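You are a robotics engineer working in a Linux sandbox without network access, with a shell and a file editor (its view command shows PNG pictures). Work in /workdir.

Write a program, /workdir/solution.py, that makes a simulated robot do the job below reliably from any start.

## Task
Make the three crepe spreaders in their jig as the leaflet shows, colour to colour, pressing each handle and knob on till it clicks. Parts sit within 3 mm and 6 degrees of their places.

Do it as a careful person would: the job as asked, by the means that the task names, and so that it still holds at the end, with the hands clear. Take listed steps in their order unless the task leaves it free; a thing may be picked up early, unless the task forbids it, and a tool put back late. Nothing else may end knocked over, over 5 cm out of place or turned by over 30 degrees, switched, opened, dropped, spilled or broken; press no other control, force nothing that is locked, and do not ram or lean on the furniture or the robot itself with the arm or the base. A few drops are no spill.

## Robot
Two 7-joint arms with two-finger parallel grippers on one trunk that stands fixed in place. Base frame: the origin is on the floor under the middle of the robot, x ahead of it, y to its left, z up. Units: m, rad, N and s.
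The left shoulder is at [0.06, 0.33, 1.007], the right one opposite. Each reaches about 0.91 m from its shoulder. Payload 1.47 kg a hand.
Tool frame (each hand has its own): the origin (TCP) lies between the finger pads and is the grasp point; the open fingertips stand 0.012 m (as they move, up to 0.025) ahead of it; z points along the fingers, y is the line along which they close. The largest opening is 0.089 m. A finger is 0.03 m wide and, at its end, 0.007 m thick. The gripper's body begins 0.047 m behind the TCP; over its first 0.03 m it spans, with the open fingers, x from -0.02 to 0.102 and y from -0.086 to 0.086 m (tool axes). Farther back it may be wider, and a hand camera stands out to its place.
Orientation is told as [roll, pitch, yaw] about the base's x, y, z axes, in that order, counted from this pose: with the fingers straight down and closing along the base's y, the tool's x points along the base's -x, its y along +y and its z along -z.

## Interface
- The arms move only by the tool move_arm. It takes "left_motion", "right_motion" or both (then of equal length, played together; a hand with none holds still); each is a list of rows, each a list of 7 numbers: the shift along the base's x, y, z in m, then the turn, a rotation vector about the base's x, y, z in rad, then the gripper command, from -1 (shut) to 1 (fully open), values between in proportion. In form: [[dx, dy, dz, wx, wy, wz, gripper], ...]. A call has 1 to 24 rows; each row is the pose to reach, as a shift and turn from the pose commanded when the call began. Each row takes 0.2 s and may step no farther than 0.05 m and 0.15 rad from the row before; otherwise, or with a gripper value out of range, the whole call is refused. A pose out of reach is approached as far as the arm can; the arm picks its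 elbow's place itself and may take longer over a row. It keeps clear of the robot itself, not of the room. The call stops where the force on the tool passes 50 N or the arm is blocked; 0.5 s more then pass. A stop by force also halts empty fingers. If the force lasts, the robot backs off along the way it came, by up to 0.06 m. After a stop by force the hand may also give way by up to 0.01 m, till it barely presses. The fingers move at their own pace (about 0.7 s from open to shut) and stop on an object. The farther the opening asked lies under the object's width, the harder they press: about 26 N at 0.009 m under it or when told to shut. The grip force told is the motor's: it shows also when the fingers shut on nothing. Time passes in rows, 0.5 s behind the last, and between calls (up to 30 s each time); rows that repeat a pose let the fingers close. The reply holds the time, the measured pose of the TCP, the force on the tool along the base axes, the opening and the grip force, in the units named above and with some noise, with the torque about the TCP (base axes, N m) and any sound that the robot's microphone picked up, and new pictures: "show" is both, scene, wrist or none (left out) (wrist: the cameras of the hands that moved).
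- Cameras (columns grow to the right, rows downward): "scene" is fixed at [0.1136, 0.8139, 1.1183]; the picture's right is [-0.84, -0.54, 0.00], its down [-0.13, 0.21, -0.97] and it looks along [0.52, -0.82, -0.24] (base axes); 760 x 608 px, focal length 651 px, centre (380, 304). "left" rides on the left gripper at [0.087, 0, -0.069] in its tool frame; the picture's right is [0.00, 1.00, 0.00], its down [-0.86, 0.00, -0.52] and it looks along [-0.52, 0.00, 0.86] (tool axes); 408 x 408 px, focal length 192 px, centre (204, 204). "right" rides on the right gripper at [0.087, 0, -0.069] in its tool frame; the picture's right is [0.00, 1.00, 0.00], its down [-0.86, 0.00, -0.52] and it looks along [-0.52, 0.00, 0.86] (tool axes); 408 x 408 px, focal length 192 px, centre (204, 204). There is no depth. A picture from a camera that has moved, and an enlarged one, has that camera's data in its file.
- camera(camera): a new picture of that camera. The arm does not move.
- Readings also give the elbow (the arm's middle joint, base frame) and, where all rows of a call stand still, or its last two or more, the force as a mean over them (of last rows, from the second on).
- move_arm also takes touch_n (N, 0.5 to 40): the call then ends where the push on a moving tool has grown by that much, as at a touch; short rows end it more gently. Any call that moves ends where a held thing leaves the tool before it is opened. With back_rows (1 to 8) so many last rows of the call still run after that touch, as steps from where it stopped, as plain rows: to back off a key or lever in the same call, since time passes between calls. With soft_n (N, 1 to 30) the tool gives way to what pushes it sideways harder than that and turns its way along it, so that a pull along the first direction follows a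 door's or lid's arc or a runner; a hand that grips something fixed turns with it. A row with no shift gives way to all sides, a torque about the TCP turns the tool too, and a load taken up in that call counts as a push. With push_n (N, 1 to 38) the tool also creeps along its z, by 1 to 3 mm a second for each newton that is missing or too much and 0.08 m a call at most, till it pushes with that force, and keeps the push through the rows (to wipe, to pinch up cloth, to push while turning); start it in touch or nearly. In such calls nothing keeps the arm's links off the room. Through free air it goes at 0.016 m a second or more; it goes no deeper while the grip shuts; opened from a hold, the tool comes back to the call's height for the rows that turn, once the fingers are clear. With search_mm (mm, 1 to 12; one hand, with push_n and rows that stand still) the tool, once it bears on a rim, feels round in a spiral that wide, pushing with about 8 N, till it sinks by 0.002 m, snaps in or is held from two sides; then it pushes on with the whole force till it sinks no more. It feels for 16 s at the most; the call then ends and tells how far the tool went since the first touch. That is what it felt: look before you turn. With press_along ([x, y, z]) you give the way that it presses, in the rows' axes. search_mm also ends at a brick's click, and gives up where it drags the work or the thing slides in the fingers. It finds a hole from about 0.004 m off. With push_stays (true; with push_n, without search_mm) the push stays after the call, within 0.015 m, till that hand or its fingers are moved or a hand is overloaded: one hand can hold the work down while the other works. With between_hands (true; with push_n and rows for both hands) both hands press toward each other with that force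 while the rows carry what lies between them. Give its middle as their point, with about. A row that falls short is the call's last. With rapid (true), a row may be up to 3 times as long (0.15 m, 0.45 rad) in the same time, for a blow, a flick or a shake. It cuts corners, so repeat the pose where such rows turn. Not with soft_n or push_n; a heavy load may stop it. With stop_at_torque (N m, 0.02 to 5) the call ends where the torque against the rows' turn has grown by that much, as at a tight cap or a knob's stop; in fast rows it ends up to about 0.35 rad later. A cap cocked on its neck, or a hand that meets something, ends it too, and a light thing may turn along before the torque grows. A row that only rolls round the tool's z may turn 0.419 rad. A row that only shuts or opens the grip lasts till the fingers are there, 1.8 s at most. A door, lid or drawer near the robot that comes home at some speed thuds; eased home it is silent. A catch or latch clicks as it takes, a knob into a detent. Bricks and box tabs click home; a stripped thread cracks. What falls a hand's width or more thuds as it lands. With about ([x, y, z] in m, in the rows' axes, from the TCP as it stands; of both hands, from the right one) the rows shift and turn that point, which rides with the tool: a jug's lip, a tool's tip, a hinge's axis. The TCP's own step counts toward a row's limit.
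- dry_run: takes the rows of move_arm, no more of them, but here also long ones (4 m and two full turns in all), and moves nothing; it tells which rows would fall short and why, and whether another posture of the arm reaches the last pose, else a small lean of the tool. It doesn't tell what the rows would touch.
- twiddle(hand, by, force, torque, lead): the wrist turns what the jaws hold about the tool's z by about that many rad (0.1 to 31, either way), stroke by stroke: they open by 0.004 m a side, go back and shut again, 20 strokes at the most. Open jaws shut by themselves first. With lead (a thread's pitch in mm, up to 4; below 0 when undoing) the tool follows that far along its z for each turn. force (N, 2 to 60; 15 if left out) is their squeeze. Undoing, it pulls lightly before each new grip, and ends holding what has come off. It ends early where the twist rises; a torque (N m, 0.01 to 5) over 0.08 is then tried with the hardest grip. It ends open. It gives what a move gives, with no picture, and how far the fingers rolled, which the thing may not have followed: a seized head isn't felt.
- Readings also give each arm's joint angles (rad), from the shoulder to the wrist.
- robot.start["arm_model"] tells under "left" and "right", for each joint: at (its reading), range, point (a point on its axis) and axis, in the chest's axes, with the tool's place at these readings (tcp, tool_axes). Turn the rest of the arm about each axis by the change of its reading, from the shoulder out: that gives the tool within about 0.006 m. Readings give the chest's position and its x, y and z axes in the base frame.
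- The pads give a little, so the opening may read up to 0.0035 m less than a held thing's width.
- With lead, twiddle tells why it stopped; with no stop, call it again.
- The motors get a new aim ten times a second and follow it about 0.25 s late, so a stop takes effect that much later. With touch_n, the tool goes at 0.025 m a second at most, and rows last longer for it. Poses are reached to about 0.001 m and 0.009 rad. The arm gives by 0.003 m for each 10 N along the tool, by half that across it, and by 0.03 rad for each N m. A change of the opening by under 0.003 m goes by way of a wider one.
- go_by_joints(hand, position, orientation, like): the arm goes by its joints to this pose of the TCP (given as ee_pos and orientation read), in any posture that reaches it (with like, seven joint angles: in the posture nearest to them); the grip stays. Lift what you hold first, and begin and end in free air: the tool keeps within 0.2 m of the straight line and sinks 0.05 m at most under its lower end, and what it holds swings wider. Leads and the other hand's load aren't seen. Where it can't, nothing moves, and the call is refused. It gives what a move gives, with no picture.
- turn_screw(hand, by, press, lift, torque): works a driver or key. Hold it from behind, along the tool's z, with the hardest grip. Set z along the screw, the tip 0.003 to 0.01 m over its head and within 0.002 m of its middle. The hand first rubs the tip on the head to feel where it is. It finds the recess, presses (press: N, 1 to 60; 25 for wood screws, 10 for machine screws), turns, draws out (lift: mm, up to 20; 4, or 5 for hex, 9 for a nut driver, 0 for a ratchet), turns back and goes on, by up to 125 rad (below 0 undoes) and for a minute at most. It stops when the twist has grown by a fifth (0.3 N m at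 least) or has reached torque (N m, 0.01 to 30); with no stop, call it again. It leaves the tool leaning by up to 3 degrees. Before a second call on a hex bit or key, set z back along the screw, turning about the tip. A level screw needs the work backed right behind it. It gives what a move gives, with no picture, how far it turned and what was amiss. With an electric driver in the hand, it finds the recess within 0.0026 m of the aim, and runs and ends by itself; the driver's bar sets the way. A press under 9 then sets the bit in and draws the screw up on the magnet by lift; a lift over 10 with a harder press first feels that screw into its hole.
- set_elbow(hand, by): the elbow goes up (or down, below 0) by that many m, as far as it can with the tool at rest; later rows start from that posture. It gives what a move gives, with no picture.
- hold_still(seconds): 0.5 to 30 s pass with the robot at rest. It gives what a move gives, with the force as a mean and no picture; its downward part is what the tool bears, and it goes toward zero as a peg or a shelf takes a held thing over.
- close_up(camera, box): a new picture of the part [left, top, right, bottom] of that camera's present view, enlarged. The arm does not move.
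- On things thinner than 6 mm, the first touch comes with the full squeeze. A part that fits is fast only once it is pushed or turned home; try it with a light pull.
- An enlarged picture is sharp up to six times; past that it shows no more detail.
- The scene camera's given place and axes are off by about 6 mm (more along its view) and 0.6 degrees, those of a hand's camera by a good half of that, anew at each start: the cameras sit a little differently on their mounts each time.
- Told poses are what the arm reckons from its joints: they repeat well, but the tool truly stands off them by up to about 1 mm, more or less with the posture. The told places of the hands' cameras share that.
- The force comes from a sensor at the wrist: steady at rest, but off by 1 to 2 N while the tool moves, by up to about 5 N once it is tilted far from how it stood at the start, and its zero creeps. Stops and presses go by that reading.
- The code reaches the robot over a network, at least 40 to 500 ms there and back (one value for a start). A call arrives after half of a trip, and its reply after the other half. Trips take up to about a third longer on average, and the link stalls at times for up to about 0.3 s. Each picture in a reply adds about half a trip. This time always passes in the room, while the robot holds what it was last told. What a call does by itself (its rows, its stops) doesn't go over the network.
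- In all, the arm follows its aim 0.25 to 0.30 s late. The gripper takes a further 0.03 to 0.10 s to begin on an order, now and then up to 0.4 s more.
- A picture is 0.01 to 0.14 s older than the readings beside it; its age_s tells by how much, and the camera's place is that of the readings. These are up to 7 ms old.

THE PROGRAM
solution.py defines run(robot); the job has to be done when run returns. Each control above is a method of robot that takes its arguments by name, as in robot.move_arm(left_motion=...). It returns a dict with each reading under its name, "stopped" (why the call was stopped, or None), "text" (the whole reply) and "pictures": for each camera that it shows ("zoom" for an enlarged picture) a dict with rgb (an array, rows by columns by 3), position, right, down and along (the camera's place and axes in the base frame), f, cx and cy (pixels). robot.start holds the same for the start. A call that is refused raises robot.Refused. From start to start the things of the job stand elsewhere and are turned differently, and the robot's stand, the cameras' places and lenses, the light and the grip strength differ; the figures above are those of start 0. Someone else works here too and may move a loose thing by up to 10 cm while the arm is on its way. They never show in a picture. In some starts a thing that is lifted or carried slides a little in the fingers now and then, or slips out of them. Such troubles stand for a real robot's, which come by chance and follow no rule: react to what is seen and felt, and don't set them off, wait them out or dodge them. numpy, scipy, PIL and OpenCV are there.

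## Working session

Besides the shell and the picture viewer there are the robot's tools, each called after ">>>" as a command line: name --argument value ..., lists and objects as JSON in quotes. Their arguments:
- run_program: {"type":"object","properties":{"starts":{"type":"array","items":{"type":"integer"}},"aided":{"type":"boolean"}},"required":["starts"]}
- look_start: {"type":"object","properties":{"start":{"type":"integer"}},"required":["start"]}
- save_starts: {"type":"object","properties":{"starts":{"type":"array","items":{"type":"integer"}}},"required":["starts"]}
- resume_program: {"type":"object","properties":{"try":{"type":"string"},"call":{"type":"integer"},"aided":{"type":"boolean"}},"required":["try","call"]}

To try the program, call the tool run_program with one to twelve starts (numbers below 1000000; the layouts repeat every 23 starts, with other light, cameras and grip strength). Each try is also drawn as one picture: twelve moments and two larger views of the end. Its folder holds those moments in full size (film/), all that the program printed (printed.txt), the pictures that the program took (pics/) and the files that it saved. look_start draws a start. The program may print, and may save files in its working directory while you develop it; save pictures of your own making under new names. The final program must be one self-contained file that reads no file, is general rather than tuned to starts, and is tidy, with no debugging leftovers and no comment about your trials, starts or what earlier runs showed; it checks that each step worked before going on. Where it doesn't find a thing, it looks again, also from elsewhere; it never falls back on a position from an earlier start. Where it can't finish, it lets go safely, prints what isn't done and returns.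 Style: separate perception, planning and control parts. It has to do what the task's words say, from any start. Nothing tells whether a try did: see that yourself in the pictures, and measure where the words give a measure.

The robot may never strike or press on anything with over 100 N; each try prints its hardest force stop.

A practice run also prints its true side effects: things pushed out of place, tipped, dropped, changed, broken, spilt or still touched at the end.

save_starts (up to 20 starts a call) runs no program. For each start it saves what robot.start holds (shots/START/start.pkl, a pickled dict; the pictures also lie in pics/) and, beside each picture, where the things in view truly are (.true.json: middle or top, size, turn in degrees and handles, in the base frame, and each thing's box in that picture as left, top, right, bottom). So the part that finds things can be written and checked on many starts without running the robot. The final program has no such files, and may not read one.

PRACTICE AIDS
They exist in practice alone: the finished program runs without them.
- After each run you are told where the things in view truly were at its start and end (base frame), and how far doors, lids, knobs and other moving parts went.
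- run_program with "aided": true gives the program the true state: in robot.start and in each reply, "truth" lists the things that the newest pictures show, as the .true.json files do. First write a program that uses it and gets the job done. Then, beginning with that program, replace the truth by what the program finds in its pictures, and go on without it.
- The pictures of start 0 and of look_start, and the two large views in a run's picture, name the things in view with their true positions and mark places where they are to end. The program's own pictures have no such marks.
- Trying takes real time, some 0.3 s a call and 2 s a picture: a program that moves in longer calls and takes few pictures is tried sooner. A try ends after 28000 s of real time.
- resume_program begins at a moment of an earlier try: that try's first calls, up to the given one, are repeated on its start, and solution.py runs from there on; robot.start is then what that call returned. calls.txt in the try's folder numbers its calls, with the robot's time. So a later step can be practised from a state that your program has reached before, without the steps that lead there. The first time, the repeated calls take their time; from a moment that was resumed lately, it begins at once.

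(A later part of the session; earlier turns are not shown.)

>>> run_program --starts '[12,24,26,27,29,30,31,32,33,34,36,37]' --aided true

```text
start 12: the program ran to its end; ended at 508 s after 229 calls; force stops 0; side effects: none; picture: runs/011_start12/film.png
truly, at the start (base frame, m): short spreader bar middle [0.722, 0.363, 0.75], turned -90.0 degrees; medium spreader bar middle [0.571, 0.366, 0.75], turned -54.0 degrees; long spreader bar middle [0.447, 0.196, 0.75], turned 23.0 degrees; short spreader handle middle [0.646, -0.196, 0.821], turned -73.0 degrees; red handle knob middle [0.846, -0.059, 0.755], turned 14.0 degrees; medium spreader handle middle [0.616, -0.101, 0.831], turned -73.0 degrees; green handle knob middle [0.522, -0.097, 0.755], turned 92.0 degrees; long spreader handle middle [0.631, -0.148, 0.841], turned -73.0 degrees; blue handle knob middle [0.41, -0.123, 0.755], turned 143.0 degrees; handle stand middle [0.631, -0.148, 0.751], turned -73.0 degrees
truly, at the end (base frame, m): short spreader bar middle [0.641, 0.21, 0.762], turned -90.0 degrees; medium spreader bar middle [0.641, 0.125, 0.762], turned -90.0 degrees; long spreader bar middle [0.639, 0.04, 0.762], turned -90.0 degrees; short spreader handle middle [0.641, 0.21, 0.831], turned -60.0 degrees; red handle knob middle [0.641, 0.21, 0.907], turned 1.0 degrees; medium spreader handle middle [0.641, 0.125, 0.841], turned -44.0 degrees; green handle knob middle [0.641, 0.125, 0.927], turned 59.0 degrees; long spreader handle middle [0.639, 0.04, 0.851], turned -48.0 degrees; blue handle knob middle [0.639, 0.04, 0.947], turned 114.0 degrees; handle stand middle [0.63, -0.148, 0.751], turned -72.0 degrees
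[508] All three spreaders are made.

start 24: the program ran to its end; ended at 438 s after 225 calls; force stops 0; side effects: none; picture: runs/011_start24/film.png
truly, at the start (base frame, m): short spreader bar middle [0.684, 0.269, 0.75], turned -163.0 degrees; medium spreader bar middle [0.461, 0.087, 0.75], turned 136.0 degrees; long spreader bar middle [0.586, 0.25, 0.75], turned -29.0 degrees; short spreader handle middle [0.681, -0.431, 0.821], turned -103.0 degrees; red handle knob middle [0.593, -0.431, 0.755], turned -4.0 degrees; medium spreader handle middle [0.704, -0.333, 0.831], turned -103.0 degrees; green handle knob middle [0.788, -0.358, 0.755], turned 28.0 degrees; long spreader handle middle [0.693, -0.382, 0.841], turned -103.0 degrees; blue handle knob middle [0.726, -0.513, 0.755], turned -143.0 degrees
truly, at the end (base frame, m): short spreader bar middle [0.64, 0.011, 0.762], turned -90.0 degrees; medium spreader bar middle [0.641, -0.074, 0.762], turned 90.0 degrees; long spreader bar middle [0.641, -0.159, 0.762], turned -90.0 degrees; short spreader handle middle [0.64, 0.011, 0.831], turned -102.0 degrees; red handle knob middle [0.64, 0.011, 0.907], turned 10.0 degrees; medium spreader handle middle [0.641, -0.074, 0.841], turned -71.0 degrees; green handle knob middle [0.641, -0.074, 0.927], turned 33.0 degrees; long spreader handle middle [0.641, -0.159, 0.851], turned -99.0 degrees; blue handle knob middle [0.641, -0.159, 0.947], turned -127.0 degrees; handle stand middle [0.693, -0.38, 0.751], turned -103.0 degrees
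[438] All three spreaders are made.

start 26: the program ran to its end; ended at 426 s after 229 calls; force stops 0; side effects: none; picture: runs/011_start26/film.png
truly, at the start (base frame, m): short spreader bar middle [0.746, 0.383, 0.75], turned -9.0 degrees; medium spreader bar middle [0.403, 0.126, 0.75], turned 20.0 degrees; long spreader bar middle [0.67, 0.388, 0.75], turned -17.0 degrees; short spreader handle middle [0.731, -0.277, 0.821], turned -92.0 degrees; red handle knob middle [0.435, -0.045, 0.755], turned 138.0 degrees; medium spreader handle middle [0.735, -0.177, 0.831], turned -92.0 degrees; green handle knob middle [0.581, -0.143, 0.755], turned -154.0 degrees; long spreader handle middle [0.733, -0.227, 0.841], turned -92.0 degrees; blue handle knob middle [0.612, -0.251, 0.755], turned -139.0 degrees; handle stand middle [0.733, -0.227, 0.751], turned -92.0 degrees
truly, at the end (base frame, m): short spreader bar middle [0.641, 0.159, 0.762], turned -90.0 degrees; medium spreader bar middle [0.64, 0.075, 0.762], turned -90.0 degrees; long spreader bar middle [0.64, -0.009, 0.762], turned -90.0 degrees; short spreader handle middle [0.641, 0.159, 0.831], turned -64.0 degrees; red handle knob middle [0.641, 0.159, 0.907], turned 175.0 degrees; medium spreader handle middle [0.64, 0.075, 0.841], turned -59.0 degrees; green handle knob middle [0.64, 0.075, 0.927], turned -169.0 degrees; long spreader handle middle [0.64, -0.009, 0.851], turned -76.0 degrees; blue handle knob middle [0.64, -0.009, 0.947], turned -142.0 degrees; handle stand middle [0.733, -0.227, 0.751], turned -92.0 degrees
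[426] All three spreaders are made.

start 27: the program ran to its end; ended at 518 s after 264 calls; force stops 0; side effects: none; picture: runs/011_start27/film.png
truly, at the start (base frame, m): short spreader bar middle [0.741, 0.338, 0.75], turned 9.0 degrees; medium spreader bar middle [0.63, 0.395, 0.75], turned -23.0 degrees; long spreader bar middle [0.548, 0.212, 0.75], turned 94.0 degrees; short spreader handle middle [0.821, -0.263, 0.821], turned -59.0 degrees; red handle knob middle [0.605, -0.151, 0.755], turned -52.0 degrees; medium spreader handle middle [0.77, -0.177, 0.831], turned -59.0 degrees; green handle knob middle [0.677, -0.338, 0.755], turned 101.0 degrees; long spreader handle middle [0.795, -0.22, 0.841], turned -59.0 degrees; blue handle knob middle [0.481, 0.076, 0.755], turned 53.0 degrees
truly, at the end (base frame, m): short spreader bar middle [0.641, 0.11, 0.762], turned 90.0 degrees; medium spreader bar middle [0.641, 0.025, 0.762], turned -90.0 degrees; long spreader bar middle [0.641, -0.06, 0.762], turned 90.0 degrees; short spreader handle middle [0.641, 0.11, 0.831], turned -93.0 degrees; red handle knob middle [0.641, 0.11, 0.907], turned -44.0 degrees; medium spreader handle middle [0.641, 0.025, 0.841], turned -38.0 degrees; green handle knob middle [0.641, 0.025, 0.927], turned 89.0 degrees; long spreader handle middle [0.641, -0.06, 0.851], turned -50.0 degrees; blue handle knob middle [0.641, -0.06, 0.947], turned 79.0 degrees
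[246] red handle: it is no longer there
[275] red handle: it is no longer there
[518] All three spreaders are made.

start 29: the program ran to its end; ended at 453 s after 223 calls; force stops 0; side effects: none; picture: runs/011_start29/film.png
truly, at the start (base frame, m): short spreader bar middle [0.709, 0.18, 0.75], turned -109.0 degrees; medium spreader bar middle [0.587, 0.305, 0.75], turned 36.0 degrees; long spreader bar middle [0.515, 0.12, 0.75], turned -41.0 degrees; short spreader handle middle [0.732, -0.422, 0.821], turned -62.0 degrees; red handle knob middle [0.485, -0.434, 0.755], turned 112.0 degrees; medium spreader handle middle [0.685, -0.334, 0.831], turned -62.0 degrees; green handle knob middle [0.527, -0.49, 0.755], turned 77.0 degrees; long spreader handle middle [0.709, -0.378, 0.841], turned -62.0 degrees; blue handle knob middle [0.797, -0.142, 0.755], turned -40.0 degrees; handle stand middle [0.709, -0.378, 0.751], turned -62.0 degrees
truly, at the end (base frame, m): short spreader bar middle [0.641, 0.01, 0.762], turned -90.0 degrees; medium spreader bar middle [0.64, -0.075, 0.762], turned 90.0 degrees; long spreader bar middle [0.641, -0.16, 0.762], turned -90.0 degrees; short spreader handle middle [0.641, 0.01, 0.831], turned -66.0 degrees; medium spreader handle middle [0.64, -0.075, 0.841], turned -37.0 degrees; long spreader handle middle [0.641, -0.16, 0.851], turned -40.0 degrees; blue handle knob middle [0.641, -0.16, 0.947], turned -20.0 degrees; handle stand middle [0.709, -0.38, 0.751], turned -62.0 degrees
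[452] All three spreaders are made.

start 30: the program ran to its end; ended at 587 s after 257 calls; force stops 0; side effects: none; picture: runs/011_start30/film.png
truly, at the start (base frame, m): short spreader bar middle [0.577, 0.226, 0.75], turned 0.0 degrees; medium spreader bar middle [0.489, 0.353, 0.75], turned -13.0 degrees; long spreader bar middle [0.67, 0.363, 0.75], turned 166.0 degrees; short spreader handle middle [0.791, -0.301, 0.821], turned -111.0 degrees; red handle knob middle [0.546, -0.159, 0.755], turned 169.0 degrees; medium spreader handle middle [0.827, -0.208, 0.831], turned -111.0 degrees; green handle knob middle [0.483, -0.052, 0.755], turned -38.0 degrees; long spreader handle middle [0.809, -0.254, 0.841], turned -111.0 degrees; blue handle knob middle [0.713, -0.41, 0.755], turned -72.0 degrees; handle stand middle [0.809, -0.254, 0.751], turned -111.0 degrees
truly, at the end (base frame, m): short spreader bar middle [0.641, 0.111, 0.762], turned -90.0 degrees; medium spreader bar middle [0.641, 0.025, 0.762], turned -90.0 degrees; long spreader bar middle [0.641, -0.06, 0.762], turned 90.0 degrees; short spreader handle middle [0.641, 0.111, 0.831], turned -111.0 degrees; red handle knob middle [0.641, 0.111, 0.907], turned 159.0 degrees; medium spreader handle middle [0.641, 0.025, 0.841], turned -65.0 degrees; green handle knob middle [0.641, 0.025, 0.927], turned -10.0 degrees; long spreader handle middle [0.641, -0.06, 0.851], turned -115.0 degrees; blue handle knob middle [0.641, -0.06, 0.947], turned -57.0 degrees
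[253] blue bar: it slipped out
[587] All three spreaders are made.

start 31: the program ran to its end; ended at 609 s after 293 calls; force stops 0; side effects: none; picture: runs/011_start31/film.png
truly, at the start (base frame, m): short spreader bar middle [0.619, 0.356, 0.75], turned 13.0 degrees; medium spreader bar middle [0.441, -0.008, 0.75], turned 155.0 degrees; long spreader bar middle [0.386, 0.225, 0.75], turned -169.0 degrees; short spreader handle middle [0.653, -0.276, 0.821], turned -95.0 degrees; red handle knob middle [0.493, -0.318, 0.755], turned -173.0 degrees; medium spreader handle middle [0.663, -0.176, 0.831], turned -95.0 degrees; green handle knob middle [0.792, -0.021, 0.755], turned -33.0 degrees; long spreader handle middle [0.658, -0.226, 0.841], turned -95.0 degrees; blue handle knob middle [0.466, -0.152, 0.755], turned 37.0 degrees; handle stand middle [0.658, -0.226, 0.751], turned -95.0 degrees
truly, at the end (base frame, m): short spreader bar middle [0.64, 0.161, 0.762], turned 90.0 degrees; medium spreader bar middle [0.641, 0.076, 0.762], turned 90.0 degrees; long spreader bar middle [0.639, -0.01, 0.762], turned 90.0 degrees; short spreader handle middle [0.64, 0.161, 0.831], turned -66.0 degrees; red handle knob middle [0.64, 0.161, 0.907], turned -118.0 degrees; medium spreader handle middle [0.641, 0.076, 0.841], turned -60.0 degrees; green handle knob middle [0.641, 0.076, 0.927], turned -4.0 degrees; long spreader handle middle [0.639, -0.01, 0.851], turned -96.0 degrees; blue handle knob middle [0.587, 0.016, 0.765], turned -137.0 degrees; handle stand middle [0.658, -0.227, 0.751], turned -95.0 degrees
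[465] blue knob: it slipped out
[482] blue knob: no grasp was found
[500] blue knob: no grasp was found
[520] blue knob: no grasp was found
[541] blue knob: no grasp was found
[562] blue knob: no grasp was found
[581] blue knob: no grasp was found
[601] blue knob: no grasp was found
[609] Not done: blue knob

start 32: the program ran to its end; ended at 1008 s after 520 calls; force stops 0; side effects: none; picture: runs/011_start32/film.png
truly, at the start (base frame, m): short spreader bar middle [0.734, 0.35, 0.75], turned 5.0 degrees; medium spreader bar middle [0.425, 0.076, 0.75], turned -54.0 degrees; long spreader bar middle [0.587, 0.296, 0.75], turned -99.0 degrees; short spreader handle middle [0.755, -0.26, 0.821], turned -58.0 degrees; red handle knob middle [0.494, -0.43, 0.755], turned -7.0 degrees; medium spreader handle middle [0.701, -0.176, 0.831], turned -58.0 degrees; green handle knob middle [0.489, -0.138, 0.755], turned 45.0 degrees; long spreader handle middle [0.728, -0.218, 0.841], turned -58.0 degrees; blue handle knob middle [0.799, 0.062, 0.755], turned -180.0 degrees; handle stand middle [0.728, -0.218, 0.751], turned -58.0 degrees
truly, at the end (base frame, m): short spreader bar middle [0.64, 0.11, 0.762], turned 90.0 degrees; medium spreader bar middle [0.641, 0.025, 0.762], turned -90.0 degrees; long spreader bar middle [0.64, -0.06, 0.762], turned -90.0 degrees; short spreader handle middle [0.64, 0.11, 0.831], turned -63.0 degrees; red handle knob middle [0.664, 0.118, 0.785], turned 104.0 degrees; medium spreader handle middle [0.641, 0.025, 0.841], turned -20.0 degrees; green handle knob middle [0.641, 0.025, 0.927], turned 12.0 degrees; long spreader handle middle [0.64, -0.06, 0.851], turned -61.0 degrees; blue handle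 knob middle [0.64, -0.06, 0.947], turned 171.0 degrees
[495] red knob: it can't be put there as it is held
[573] red knob: it is no longer there
[618] red knob: it is no longer there
[754] red knob: no grasp was found
[828] red knob: it is no longer there
[890] red knob: it is no longer there
[958] red knob: it is no longer there
[1003] red knob: it is no longer there
[1008] Not done: red knob

start 33: the program ran to its end; ended at 846 s after 394 calls; force stops 0; side effects: none; picture: runs/011_start33/film.png
truly, at the start (base frame, m): short spreader bar middle [0.673, 0.396, 0.75], turned 169.0 degrees; medium spreader bar middle [0.446, -0.019, 0.75], turned 14.0 degrees; long spreader bar middle [0.402, 0.273, 0.75], turned 11.0 degrees; short spreader handle middle [0.599, -0.248, 0.821], turned -107.0 degrees; red handle knob middle [0.846, -0.206, 0.755], turned 177.0 degrees; medium spreader handle middle [0.628, -0.152, 0.831], turned -107.0 degrees; green handle knob middle [0.71, -0.37, 0.755], turned 11.0 degrees; long spreader handle middle [0.613, -0.2, 0.841], turned -107.0 degrees; blue handle knob middle [0.468, -0.197, 0.755], turned -83.0 degrees; handle stand middle [0.613, -0.2, 0.751], turned -107.0 degrees
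truly, at the end (base frame, m): short spreader bar middle [0.64, 0.161, 0.762], turned 90.0 degrees; medium spreader bar middle [0.64, 0.075, 0.767], turned 90.0 degrees; long spreader bar middle [0.641, -0.01, 0.764], turned 90.0 degrees; short spreader handle middle [0.64, 0.161, 0.831], turned -107.0 degrees; red handle knob middle [0.64, 0.161, 0.907], turned 171.0 degrees; medium spreader handle middle [0.64, 0.028, 0.831], turned -62.0 degrees; green handle knob middle [0.651, 0.115, 0.765], turned 136.0 degrees; long spreader handle middle [0.641, -0.024, 0.852], turned -81.0 degrees; blue handle knob middle [0.641, -0.039, 0.946], turned -98.0 degrees; handle stand middle [0.613, -0.2, 0.751], turned -107.0 degrees
[137] red bar: it slipped out
[451] green knob: it slipped out
[469] green knob: no grasp was found
[513] green knob: it slipped out
[742] green knob: it didn't go in
[780] green knob: no grasp was found
[799] green knob: no grasp was found
[818] green knob: no grasp was found
[839] green knob: no grasp was found
[846] Not done: green knob

start 34: the program ran to its end; ended at 616 s after 308 calls; force stops 0; side effects: none; picture: runs/011_start34/film.png
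truly, at the start (base frame, m): short spreader bar middle [0.674, 0.35, 0.75], turned -170.0 degrees; medium spreader bar middle [0.443, 0.297, 0.75], turned -16.0 degrees; long spreader bar middle [0.696, 0.195, 0.75], turned 69.0 degrees; short spreader handle middle [0.7, -0.315, 0.821], turned -90.0 degrees; red handle knob middle [0.568, -0.213, 0.755], turned 97.0 degrees; medium spreader handle middle [0.7, -0.215, 0.831], turned -90.0 degrees; green handle knob middle [0.629, -0.264, 0.755], turned -100.0 degrees; long spreader handle middle [0.7, -0.265, 0.841], turned -90.0 degrees; blue handle knob middle [0.813, -0.178, 0.755], turned 127.0 degrees; handle stand middle [0.7, -0.265, 0.751], turned -90.0 degrees
truly, at the end (base frame, m): short spreader bar middle [0.641, 0.11, 0.762], turned -90.0 degrees; medium spreader bar middle [0.641, 0.025, 0.762], turned -90.0 degrees; long spreader bar middle [0.641, -0.06, 0.762], turned 90.0 degrees; short spreader handle middle [0.641, 0.11, 0.831], turned -13.0 degrees; red handle knob middle [0.641, 0.11, 0.907], turned 104.0 degrees; medium spreader handle middle [0.641, 0.025, 0.841], turned -49.0 degrees; green handle knob middle [0.641, 0.025, 0.927], turned -93.0 degrees; long spreader handle middle [0.641, -0.06, 0.851], turned -74.0 degrees; blue handle knob middle [0.641, -0.06, 0.947], turned 124.0 degrees; handle stand middle [0.7, -0.264, 0.751], turned -90.0 degrees
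[248] red handle: it isn't seen in the fingers
[380] blue handle: it isn't seen in the fingers
[468] red knob: it slipped out
[616] All three spreaders are made.

start 36: the program ran to its end; ended at 611 s after 286 calls; force stops 0; side effects: none; picture: runs/011_start36/film.png
truly, at the start (base frame, m): short spreader bar middle [0.404, 0.195, 0.75], turned 138.0 degrees; medium spreader bar middle [0.361, 0.316, 0.75], turned -77.0 degrees; long spreader bar middle [0.668, 0.353, 0.75], turned 10.0 degrees; short spreader handle middle [0.728, -0.212, 0.821], turned -88.0 degrees; red handle knob middle [0.424, -0.022, 0.755], turned 5.0 degrees; medium spreader handle middle [0.724, -0.112, 0.831], turned -88.0 degrees; green handle knob middle [0.611, -0.264, 0.755], turned 72.0 degrees; long spreader handle middle [0.726, -0.162, 0.841], turned -88.0 degrees; blue handle knob middle [0.516, -0.351, 0.755], turned 50.0 degrees; spreader leaflet middle [0.87, 0.315, 0.873], turned -88.0 degrees
truly, at the end (base frame, m): short spreader bar middle [0.64, 0.16, 0.762], turned 90.0 degrees; medium spreader bar middle [0.641, 0.075, 0.762], turned -90.0 degrees; long spreader bar middle [0.641, -0.01, 0.762], turned 90.0 degrees; short spreader handle middle [0.64, 0.16, 0.831], turned -77.0 degrees; red handle knob middle [0.64, 0.16, 0.907], turned 40.0 degrees; medium spreader handle middle [0.641, 0.075, 0.841], turned -73.0 degrees; green handle knob middle [0.641, 0.075, 0.927], turned 59.0 degrees; long spreader handle middle [0.641, -0.01, 0.851], turned -74.0 degrees; blue handle knob middle [0.641, -0.01, 0.947], turned 78.0 degrees
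[611] All three spreaders are made.

start 37: the program ran to its end; ended at 533 s after 252 calls; force stops 0; side effects: none; picture: runs/011_start37/film.png
truly, at the start (base frame, m): short spreader bar middle [0.458, 0.42, 0.75], turned -141.0 degrees; medium spreader bar middle [0.53, 0.228, 0.75], turned 88.0 degrees; long spreader bar middle [0.699, 0.289, 0.75], turned -165.0 degrees; short spreader handle middle [0.81, -0.262, 0.821], turned -95.0 degrees; red handle knob middle [0.441, -0.063, 0.755], turned 175.0 degrees; medium spreader handle middle [0.819, -0.162, 0.831], turned -95.0 degrees; green handle knob middle [0.435, -0.406, 0.755], turned -67.0 degrees; long spreader handle middle [0.815, -0.212, 0.841], turned -95.0 degrees; blue handle knob middle [0.739, -0.227, 0.755], turned -177.0 degrees
truly, at the end (base frame, m): short spreader bar middle [0.641, 0.11, 0.762], turned -90.0 degrees; medium spreader bar middle [0.641, 0.025, 0.762], turned 90.0 degrees; long spreader bar middle [0.641, -0.059, 0.762], turned -90.0 degrees; short spreader handle middle [0.641, 0.11, 0.831], turned -91.0 degrees; red handle knob middle [0.641, 0.11, 0.907], turned -150.0 degrees; medium spreader handle middle [0.641, 0.025, 0.841], turned -50.0 degrees; green handle knob middle [0.641, 0.025, 0.927], turned 21.0 degrees; long spreader handle middle [0.641, -0.059, 0.851], turned -98.0 degrees; blue handle knob middle [0.641, -0.059, 0.947], turned 178.0 degrees
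[195] green bar: the fingers met something
[533] All three spreaders are made.
```

```bash
cd /workdir; cat > dev/seg.sh <<'E'
#!/bin/bash
# seg.sh RUN t0 t1 [width]
awk -v a=$2 -v b=$3 '{t=substr($0,2,6)+0} t>=a && t<=b' /workdir/runs/$1/log.txt | sed -e 's/array(//g; s/  */ /g; s/{.show.: .wrist.}/LOOK/; s/the force on the tool changed.*/touch/; s/stopped in row//; s/(\(left\|right\) hand)//' | cut -c1-${4:-200}
E
chmod +x dev/seg.sh; dev/seg.sh 011_start31 440 502
```

```text
[ 442.0] #208 r J p=[0.4697, -0.3584, 1.0802] w=0.0464 F=[0.0, 0.2, -0.3] q=[-0.09 -0.54 0.04 2.35 -0.05 0.93 0.17] 
[ 444.2] #209 l J p=[0.4653, -0.1515, 1.0604] w=0.0347 F=[1.0, 0.3, 0.8] q=[-0.02 0.15 0.9 1.92 0.08 0.49 -0.33] 
[ 447.4] #210 l 12 [ 0.4 0.4 -225.8] p=[0.4666, -0.1503, 0.8342] w=0.0461 F=[1.2, 0.4, 0.8] q=[ 0.36 0.54 0.47 2.12 -0.2 -0.08 -0.2 ] 
[ 448.4] #211 l 1 [0. 0. 0.] LOOK p=[0.4665, -0.1504, 0.8345] w=0.0461 F=[1.2, 0.3, 0.6] 
[ 448.4] find_again blue knob v[56] p=[ 0.4651 -0.1511 0.7398] z=[ 0. -0. 1.] yaw=-1.2 sup=1.00 pnt=0.94 n=30 TRUE c=[0.466, -0.152, 0.755] tilt=0 err=[-0.9 0.9 -0.7] (0.0s)
[ 452.1] #212 l 13 [ -2.2 0.7 -64.9] {'touch_n': 6} p=[0.4641, -0.1499, 0.7694] w=0.0461 F=[1.0, 0.1, 0.9] q=[ 0.56 0.67 0.28 2.1 -0.16 -0.24 -0.18] 
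[ 453.6] #213 l 2 [0. 0. 0.] p=[0.4642, -0.1498, 0.7693] w=0.0256 F=[1.4, 0.2, 0.6] 
[ 455.2] #214 l 4 [ 0. 0. 40.] p=[0.4639, -0.1495, 0.8089] w=0.0256 F=[1.3, 0.3, 0.7] 
[ 456.2] #215 l 1 [0. 0. 0.] LOOK p=[0.464, -0.1498, 0.809] w=0.0256 F=[1.2, 0.0, 0.4] 
[ 456.2] find_held blue knob v[57] p=[ 0.4645 -0.1515 0.7801] z=[0. 0. 1.] yaw=-1.2 sup=1.00 pnt=0.95 n=38 TRUE c=[0.465, -0.152, 0.794] tilt=0 err=[-0.5 0.5 0.6] (0.3s)
[ 456.2] INSERT
[ 456.2] BRING
[ 462.6] #217 l 24 [ 65.1 179.9 178.8] p=[0.5301, 0.0293, 0.9883] w=0.0256 F=[0.9, 0.2, 0.7] q=[-0.91 0.88 1.59 1.99 -0.46 0.82 -0.8 ] 
[ 464.6] #218 l 6 [110.3 0.8 -0.5] p=[0.6394, 0.0304, 0.9878] w=0.0 F=[1.0, 0.8, 0.5] heard: thud 
[ 464.6] PRINT blue knob: it slipped out
[ 464.6] RECOVER
[ 464.6] RELEASE
[ 466.2] #219 l 2 [0. 0. 0.] p=[0.6393, 0.0306, 0.9879] w=0.0455 F=[0.9, 0.6, 0.6] 
[ 468.1] #220 l 6 [ 0. 0. 65.] p=[0.6392, 0.0305, 1.0529] w=0.0455 F=[0.9, 0.4, 0.5] 
[ 468.1] FIT_PART blue knob
[ 468.1] FIND blue knob
[ 470.9] #221 l J p=[0.5417, 0.0791, 1.0608] w=0.0455 F=[0.9, -0.4, 0.9] q=[ 0.36 -0.2 0.12 2.26 0.05 0.43 -0.04] 
[ 473.1] #222 l 7 [ -0.2 0.3 -119.2] p=[0.5415, 0.0794, 0.9407] w=0.0884 F=[1.3, -0.1, 1.0] 
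[ 474.1] #223 l 1 [0. 0. 0.] LOOK p=[0.5415, 0.0792, 0.9412] w=0.0884 F=[1.1, -0.1, 0.9] 
[ 474.1] find_anyhow blue knob v[58] p=[0.5776 0.0271 0.7592] z=[ 0.607 -0.792 0.061] yaw=-60.2 sup=0.85 pnt=0.77 n=17 TRUE c=[0.587, 0.016, 0.765] tilt=89 err=[-0.6 -0.4 -4.9] (0.1s)
[ 476.8] #225 l 6 [ 0. 0. 118.8] p=[0.5416, 0.0798, 1.0602] w=0.0884 F=[1.2, 0.0, 0.9] 
[ 478.9] #226 l J p=[0.5691, 0.0087, 1.0604] w=0.0884 F=[0.0, -0.4, -0.4] q=[ 0.59 0.38 0.02 1.31 -0.13 1.37 1. ] 
[ 481.3] #227 l 8 [ -0.2 0.3 -148.4] p=[0.5686, 0.0098, 0.912] w=0.0884 F=[0.6, -0.2, -0.2] 
[ 482.3] #228 l 1 [0. 0. 0.] LOOK p=[0.5685, 0.0096, 0.9123] w=0.0884 F=[0.3, -0.2, -0.2] 
[ 482.3] find_anyhow blue knob v[59, 58] p=[0.5766 0.0274 0.7639] z=[ 0.653 -0.753 0.079] yaw=-110.3 sup=0.83 pnt=0.80 n=39 TRUE c=[0.587, 0.016, 0.765] tilt=89 err=[-0.9 0.5 0. ] (0.3s)
[ 482.3] PICK blue knob None (0.2s)
[ 482.3] PRINT blue knob: no grasp was found
[ 482.3] RECOVER
[ 482.3] FIT_PART blue knob
[ 482.3] FIND blue knob
[ 485.5] #230 l 7 [ 0. 0. 147.7] p=[0.5687, 0.0092, 1.0591] w=0.0884 F=[0.5, 0.0, -0.6] 
[ 487.8] #231 l J p=[0.5379, 0.0463, 1.0604] w=0.0884 F=[0.6, -0.1, 0.7] q=[ 0.44 -0.04 0.09 1.96 0.01 0.83 -0.01] 
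[ 489.8] #232 l 6 [ -0.4 -0.9 -97.8] p=[0.5369, 0.0448, 0.9624] w=0.0884 F=[0.5, 0.0, 0.4] 
[ 490.7] #233 l 1 [0. 0. 0.] LOOK p=[0.537, 0.0447, 0.9627] w=0.0884 F=[0.7, -0.1, 0.6] 
[ 490.7] find_anyhow blue knob v[60] p=[0.5949 0.0074 0.7604] z=[-0.692 0.709 0.134] yaw=113.2 sup=0.95 pnt=0.86 n=19 TRUE c=[0.587, 0.016, 0.765] tilt=89 err=[-2.2 1.7 -2.7] (0.2s)
[ 493.2] #235 l 5 [ 0. 0. 97.3] p=[0.5372, 0.0447, 1.0598] w=0.0884 F=[0.8, 0.3, 0.3] 
[ 496.1] #236 l J p=[0.4927, 0.1208, 1.06] w=0.0884 F=[1.8, 0.8, 1.4] q=[ 0. -0.13 -0.04 2.48 -1.4 -0.79 0.87] 
[ 499.3] #237 l 12 [ -0.3 -0.7 -231.3] p=[0.4924, 0.1192, 0.8288] w=0.0884 F=[1.6, 0.4, 1.8] q=[ 0.08 0.65 0.02 2.61 -0.71 -1.23 -0.09] 
[ 500.3] #238 l 1 [0. 0. 0.] LOOK p=[0.4923, 0.1194, 0.829] w=0.0884 F=[1.8, 0.5, 1.7] 
[ 500.3] find_anyhow blue knob v[61, 60] p=[0.5791 0.0218 0.7525] z=[ 0.419 -0.343 0.841] yaw=2.4 sup=0.77 pnt=0.74 n=34 TRUE c=[0.587, 0.016, 0.765] tilt=89 err=[-1.8 0.8 -0.3] (0.5s)
[ 500.3] PICK blue knob None (0.6s)
[ 500.3] PRINT blue knob: no grasp was found
[ 500.3] RECOVER
[ 500.3] FIT_PART blue knob
[ 500.3] FIND blue knob
```

```bash
cd /workdir; dev/seg.sh 011_start32 440 580
```

```text
[ 440.8] #226 r J p=[0.4945, -0.4313, 1.06] w=0.037 F=[-0.9, 1.1, -1.1] q=[ 1.86 0.83 -2.25 2.37 0.76 0.89 -0.24] 
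[ 443.9] #227 r 12 [ 0.5 -0.5 -226. ] p=[0.4954, -0.4327, 0.8343] w=0.0459 F=[-1.0, 1.1, -1.0] q=[ 1.28 0.29 -1.24 2.61 1.14 -0.02 -0.49] 
[ 444.8] #228 r 1 [0. 0. 0.] LOOK p=[0.4953, -0.4327, 0.8343] w=0.0459 F=[-0.9, 1.2, -1.0] 
[ 444.8] find_again red knob v[55] p=[ 0.4933 -0.4302 0.7392] z=[ 0.093 -0.081 0.992] yaw=-1.2 sup=1.00 pnt=0.93 n=28 TRUE c=[0.494, -0.43, 0.755] tilt=0 err=[ 0.6 -1.3 -1.4] (0.0s)
[ 448.4] #229 r 14 [ -0.6 1. -65.2] {'touch_n': 6} p=[0.495, -0.4311, 0.7687] w=0.0459 F=[-0.8, 1.1, -1.2] q=[ 0.05 0.32 -0.03 2.65 0.72 -0.38 -0.17] 
[ 449.9] #230 r 2 [0. 0. 0.] p=[0.4946, -0.4308, 0.7695] w=0.0257 F=[-1.6, 1.0, 1.9] 
[ 451.5] #231 r 4 [ 0. 0. 40.] p=[0.4946, -0.4314, 0.8093] w=0.0257 F=[-1.1, 0.8, -0.9] 
[ 452.4] #232 r 1 [0. 0. 0.] LOOK p=[0.4945, -0.4315, 0.8089] w=0.0257 F=[-0.9, 1.2, -1.3] 
[ 452.4] find_held red knob v[56] p=[ 0.4928 -0.4305 0.7798] z=[ 0.091 -0.082 0.992] yaw=-1.3 sup=1.00 pnt=0.95 n=37 TRUE c=[0.494, -0.43, 0.794] tilt=1 err=[ 0.1 -1.6 0.2] (0.3s)
[ 452.4] INSERT
[ 452.4] BRING
[ 458.9] #234 r 24 [ 79.3 400.7 139.9] p=[0.5743, -0.031, 0.9488] w=0.0251 F=[-0.7, 1.3, -0.1] q=[ 1.9 0.96 -1.5 2.01 0.9 0.66 0.22] 
[ 461.0] #235 r 7 [ 27.5 141.7 -0. ] p=[0.6012, 0.1114, 0.9489] w=0.0251 F=[-1.0, 1.2, -0.1] 
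[ 461.9] #236 r 1 [0. 0. 0.] LOOK p=[0.6011, 0.1111, 0.9489] w=0.0251 F=[-0.7, 1.4, -0.1] 
[ 461.9] find_held red knob v[57] p=[0.6023 0.1096 0.9204] z=[ 0.004 -0.003 1. ] yaw=30.1 sup=0.85 pnt=0.81 n=29 TRUE c=[0.601, 0.111, 0.934] tilt=6 err=[ 1.3 -1.5 0.9] (0.3s)
[ 461.9] find_again red handle v[57, 58] None TRUE c=[0.64, 0.11, 0.831] tilt=0 (0.0s)
[ 465.0] #238 r 9 [ 40.9 0.7 -13.8] {'touch_n': 6} p=[0.642, 0.1114, 0.9348] w=0.0251 F=[-0.6, 1.1, -0.2] 
[ 465.9] #239 r 1 [0. 0. 0.] LOOK p=[0.6431, 0.1117, 0.9349] w=0.0251 F=[-0.7, 1.3, -0.2] 
[ 465.9] find_held red knob v[59] p=[0.6444 0.1103 0.9066] z=[-0.004 -0.005 1. ] yaw=30.2 sup=0.77 pnt=0.73 n=27 TRUE c=[0.643, 0.112, 0.92] tilt=6 err=[ 1.4 -1.8 1.1] (0.3s)
[ 465.9] LOWER
[ 482.4] #240 r 3 [0. 0. 0.] {'push_n': 14, 'search_mm': 4} p=[0.6562, 0.1129, 0.858] w=0.0251 F=[-0.3, 1.1, 4.4] 
[ 484.7] #241 r 8 [ 0. 0. -15.] {'touch_n': 18} p=[0.6571, 0.1145, 0.8576] w=0.0251 F=[-2.8, -0.2, 20.3] 
[ 485.6] #242 r 1 [ 0.9 1.6 14.6] p=[0.6563, 0.1146, 0.8578] w=0.0251 F=[-1.2, 0.6, 5.3] 
[ 488.5] #243 r 11 [ 0. 0. -21.7] {'touch_n': 28} p=[0.6582, 0.117, 0.8572] w=0.0251 F=[-3.9, -0.2, 27.9] q=[ 1.43 1.22 -1.15 1.34 0.89 0.67 0.35] 
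[ 489.5] #244 r 1 [ 1.9 2.4 21.1] p=[0.6574, 0.1179, 0.8578] w=0.0251 F=[-3.2, 0.6, 5.9] 
[ 489.5] LOWER -> False
[ 493.8] #245 r 18 [ 0. 0. 89.2] {'touch_n': 15} p=[0.6579, 0.1169, 0.9436] w=0.0251 F=[-0.8, 0.9, -0.2] q=[ 1.43 1.12 -1.23 1.27 0.8 0.84 0.37] 
[ 494.7] #246 r 1 [0. 0. 0.] LOOK p=[0.6579, 0.1169, 0.9429] w=0.0251 F=[-0.7, 1.1, -0.2] 
[ 494.7] find_held red knob v[60] p=[0.6496 0.1149 0.9253] z=[0.948 0.019 0.319] yaw=60.6 sup=0.79 pnt=0.75 n=30 TRUE c=[0.662, 0.117, 0.93] tilt=90 err=[ 1.3 -1.8 -0.1] (0.3s)
[ 494.7] BRING
[ 494.7] PRINT red knob: it can't be put there as it is held
[ 494.7] RECOVER
[ 494.7] SET_DOWN
[ 494.7] BRING
[ 499.5] #247 r 24 [ 0. 0. -120.] {'touch_n': 4} p=[0.6584, 0.1162, 0.8595] w=0.0251 F=[-1.3, 1.3, 0.7] q=[ 1.43 1.22 -1.15 1.33 0.87 0.7 0.36] STOP  19 : touch
[ 499.5] RELEASE
[ 500.8] #248 r 2 [0. 0. 0.] p=[0.6581, 0.1175, 0.8594] w=0.0343 F=[-0.6, 1.1, 0.0] 
[ 502.7] #249 r 6 [ 0. 0. 65.] p=[0.6579, 0.1167, 0.925] w=0.0343 F=[-1.0, 1.0, -0.4] 
[ 502.7] FIT_PART red knob
[ 502.7] FIND red knob
[ 505.1] #251 r 7 [ 0. 0. 135.] p=[0.658, 0.1167, 1.0599] w=0.0343 F=[-0.7, 1.3, 0.0] 
[ 508.1] #252 r J p=[0.5078, 0.0002, 1.06] w=0.0343 F=[0.2, 1.0, 2.3] q=[ 0.48 -0.11 0.14 2.55 -0.04 -0.46 0.04] 
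[ 510.8] #253 r 10 [ 0.5 -0.2 -195.7] p=[0.5087, -0.0004, 0.8643] w=0.0888 F=[-0.1, 1.2, 2.3] q=[ 0.5 0.55 0.15 2.52 0.03 -1.07 -0.09] 
[ 511.7] #254 r 1 [0. 0. 0.] LOOK p=[0.5086, -0.0004, 0.8644] w=0.0888 F=[0.0, 1.3, 2.5] 
[ 511.7] find_anyhow red knob v[61] None TRUE c=[0.664, 0.118, 0.785] tilt=97 (0.1s)
[ 514.7] #256 r 9 [ 0. 0. 195.6] p=[0.5093, -0.0007, 1.0599] w=0.0888 F=[0.1, 1.0, 2.5] 
[ 517.3] #257 r J p=[0.6295, 0.0693, 1.0599] w=0.0888 F=[0.0, -0.2, 1.1] q=[ 0.42 0.49 0.21 1.26 0.04 1.02 -0.36] 
[ 519.2] #258 r 6 [ 0.7 -0.3 -97.3] p=[0.631, 0.0682, 0.9627] w=0.0888 F=[-0.2, -0.1, 1.3] 
[ 520.1] #259 r 1 [0. 0. 0.] LOOK p=[0.631, 0.0682, 0.9631] w=0.0888 F=[-0.2, -0.2, 1.3] 
[ 520.1] find_anyhow red knob v[62] None TRUE c=[0.664, 0.118, 0.785] tilt=97 (0.2s)
[ 522.6] #261 r 5 [ 0. 0. 96.9] p=[0.6308, 0.0688, 1.0596] w=0.0888 F=[-0.1, 0.0, 0.9] 
[ 525.1] #262 r J p=[0.6001, 0.1296, 1.0608] w=0.0888 F=[-0.7, 0.8, -0.8] q=[ 0.88 0.83 -0.15 0.66 -0.24 1.46 1.06] 
[ 527.0] #263 r 6 [ 9.2 -0.3 -98.2] p=[0.6093, 0.1284, 0.9618] w=0.0888 F=[-0.9, 0.8, -0.6] 
[ 527.9] #264 r 1 [0. 0. 0.] LOOK p=[0.6092, 0.1285, 0.9619] w=0.0888 F=[-0.8, 1.0, -0.8] 
[ 527.9] find_anyhow red knob v[63] None TRUE c=[0.664, 0.118, 0.785] tilt=97 (0.3s)
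[ 533.6] #266 r 21 [ 0. 0. 98.1] p=[0.609, 0.1289, 1.0587] w=0.0888 F=[-0.6, 1.2, -0.9] q=[ 0.86 0.88 -0.14 0.58 -0.24 1.48 1.04] 
[ 535.5] #267 r J p=[0.4676, 0.1916, 1.0601] w=0.0888 F=[-0.8, 2.3, -0.6] q=[ 1.73 0.56 -0.8 1.46 -0.54 1.01 1.49] 
[ 538.0] #268 r 9 [ -0.4 0.3 -151.9] p=[0.4668, 0.1922, 0.9078] w=0.0888 F=[-0.8, 2.2, -0.7] 
[ 538.9] #269 r 1 [0. 0. 0.] LOOK p=[0.4669, 0.1921, 0.9081] w=0.0888 F=[-0.9, 1.9, -0.5] 
[ 538.9] find_anyhow red knob v[64] None TRUE c=[0.664, 0.118, 0.785] tilt=97 (0.2s)
[ 541.8] #271 r 8 [ 0. 0. 151.9] p=[0.4669, 0.1918, 1.0604] w=0.0888 F=[-0.9, 1.9, -1.1] 
[ 545.6] #272 r J p=[0.7001, 0.0207, 1.0606] w=0.0888 F=[0.7, -0.4, 2.9] q=[-0.19 0.58 0.77 1.5 0.4 0.56 -1.08] 
[ 548.2] #273 r 9 [ 79.1 -0.1 -152.4] p=[0.7795, 0.0205, 0.9072] w=0.0888 F=[0.4, -0.7, 2.7] 
[ 549.1] #274 r 1 [0. 0. 0.] LOOK p=[0.7793, 0.0205, 0.9074] w=0.0888 F=[0.4, -0.4, 2.5] 
[ 549.1] find_anyhow red knob v[65] p=[0.6716 0.1194 0.7754] z=[-0.376 -0.324 0.868] yaw=-4.5 sup=0.82 pnt=0.75 n=18 TRUE c=[0.664, 0.118, 0.785] tilt=97 err=[ 2.1 -3.3 3. ] (0.2s)
[ 552.0] #276 r 8 [-79.3 0. 152.6] p=[0.6999, 0.0202, 1.0606] w=0.0888 F=[0.5, -0.5, 3.0] 
[ 554.1] #277 r J p=[0.5551, 0.033, 1.0593] w=0.0888 F=[0.2, 1.1, 2.2] q=[ 0.51 0.07 0.14 2.35 0.04 -0.42 -0.04] 
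[ 557.1] #278 r 11 [ -0.2 0.1 -205. ] p=[0.5552, 0.0331, 0.8544] w=0.0888 F=[0.0, 1.0, 2.3] q=[ 0.53 0.65 0.12 2.31 0.03 -0.97 -0.09] 
[ 558.0] #279 r 1 [0. 0. 0.] LOOK p=[0.5552, 0.033, 0.8548] w=0.0888 F=[-0.1, 1.1, 2.3] 
[ 558.0] find_anyhow red knob v[66, 65] p=[0.673 0.1203 0.7753] z=[-0.501 -0.37 0.782] yaw=-8.7 sup=0.85 pnt=0.80 n=28 TRUE c=[0.664, 0.118, 0.785] tilt=97 err=[ 1.7 -3. 1.7] (0.5s)
[ 558.0] PICK red knob ('left', [-2.41, 0.38]), [0.0053, 0.0053, 0.028 ]), 0.046, [-0.06, 0.57, 0.48, 1.08, 0.12, 1.66, -2.06])) (2.3s)
[ 563.0] #281 r 10 [ 0. 0. 205.2] p=[0.5548, 0.033, 1.0603] w=0.0888 F=[0.1, 1.1, 2.5] q=[ 0.49 0.07 0.15 2.35 0.04 -0.42 -0.04] 
[ 566.2] #282 r J p=[0.4703, -0.4067, 1.0801] w=0.0888 F=[-1.5, 0.8, -0.4] q=[-0.14 -0.52 -0.04 2.34 -0.03 0.92 0.04] 
[ 569.4] #283 l J p=[0.6003, 0.1143, 1.0603] w=0.0347 F=[0.3, -0.3, 0.2] q=[-0.06 0.56 0.48 1.08 0.12 1.66 -2.06] 
[ 572.4] #284 l 11 [ 62.8 -0.2 -193.4] p=[0.6629, 0.1136, 0.8663] w=0.0459 F=[0.4, 0.0, 0.0] q=[-0.02 0.89 0.42 1.1 0.04 1.35 -2.16] 
[ 573.3] #285 l 1 [0. 0. 0.] LOOK p=[0.6629, 0.1138, 0.8668] w=0.0459 F=[0.3, 0.0, 0.1] 
[ 573.3] find_again red knob v[67] None TRUE c=[0.664, 0.118, 0.785] tilt=97 (0.0s)
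[ 573.3] find_upright red knob v[67] None TRUE c=[0.664, 0.118, 0.785] tilt=97 (0.1s)
[ 573.3] PRINT red knob: it is no longer there
[ 573.3] RECOVER
[ 573.3] FIT_PART red knob
[ 573.3] FIND red knob
[ 576.4] #287 l 10 [-62.9 0. 193.2] p=[0.6, 0.1138, 1.0601] w=0.0459 F=[0.2, -0.2, -0.1] q=[-0.07 0.57 0.49 1.07 0.12 1.67 -2.05] 
[ 579.6] #288 l J p=[0.5618, 0.1517, 1.0605] w=0.0459 F=[0.2, 0.0, 0.3] q=[ 0.24 -0.23 0.1 2.29 0.04 0.43 -0.04] 
```

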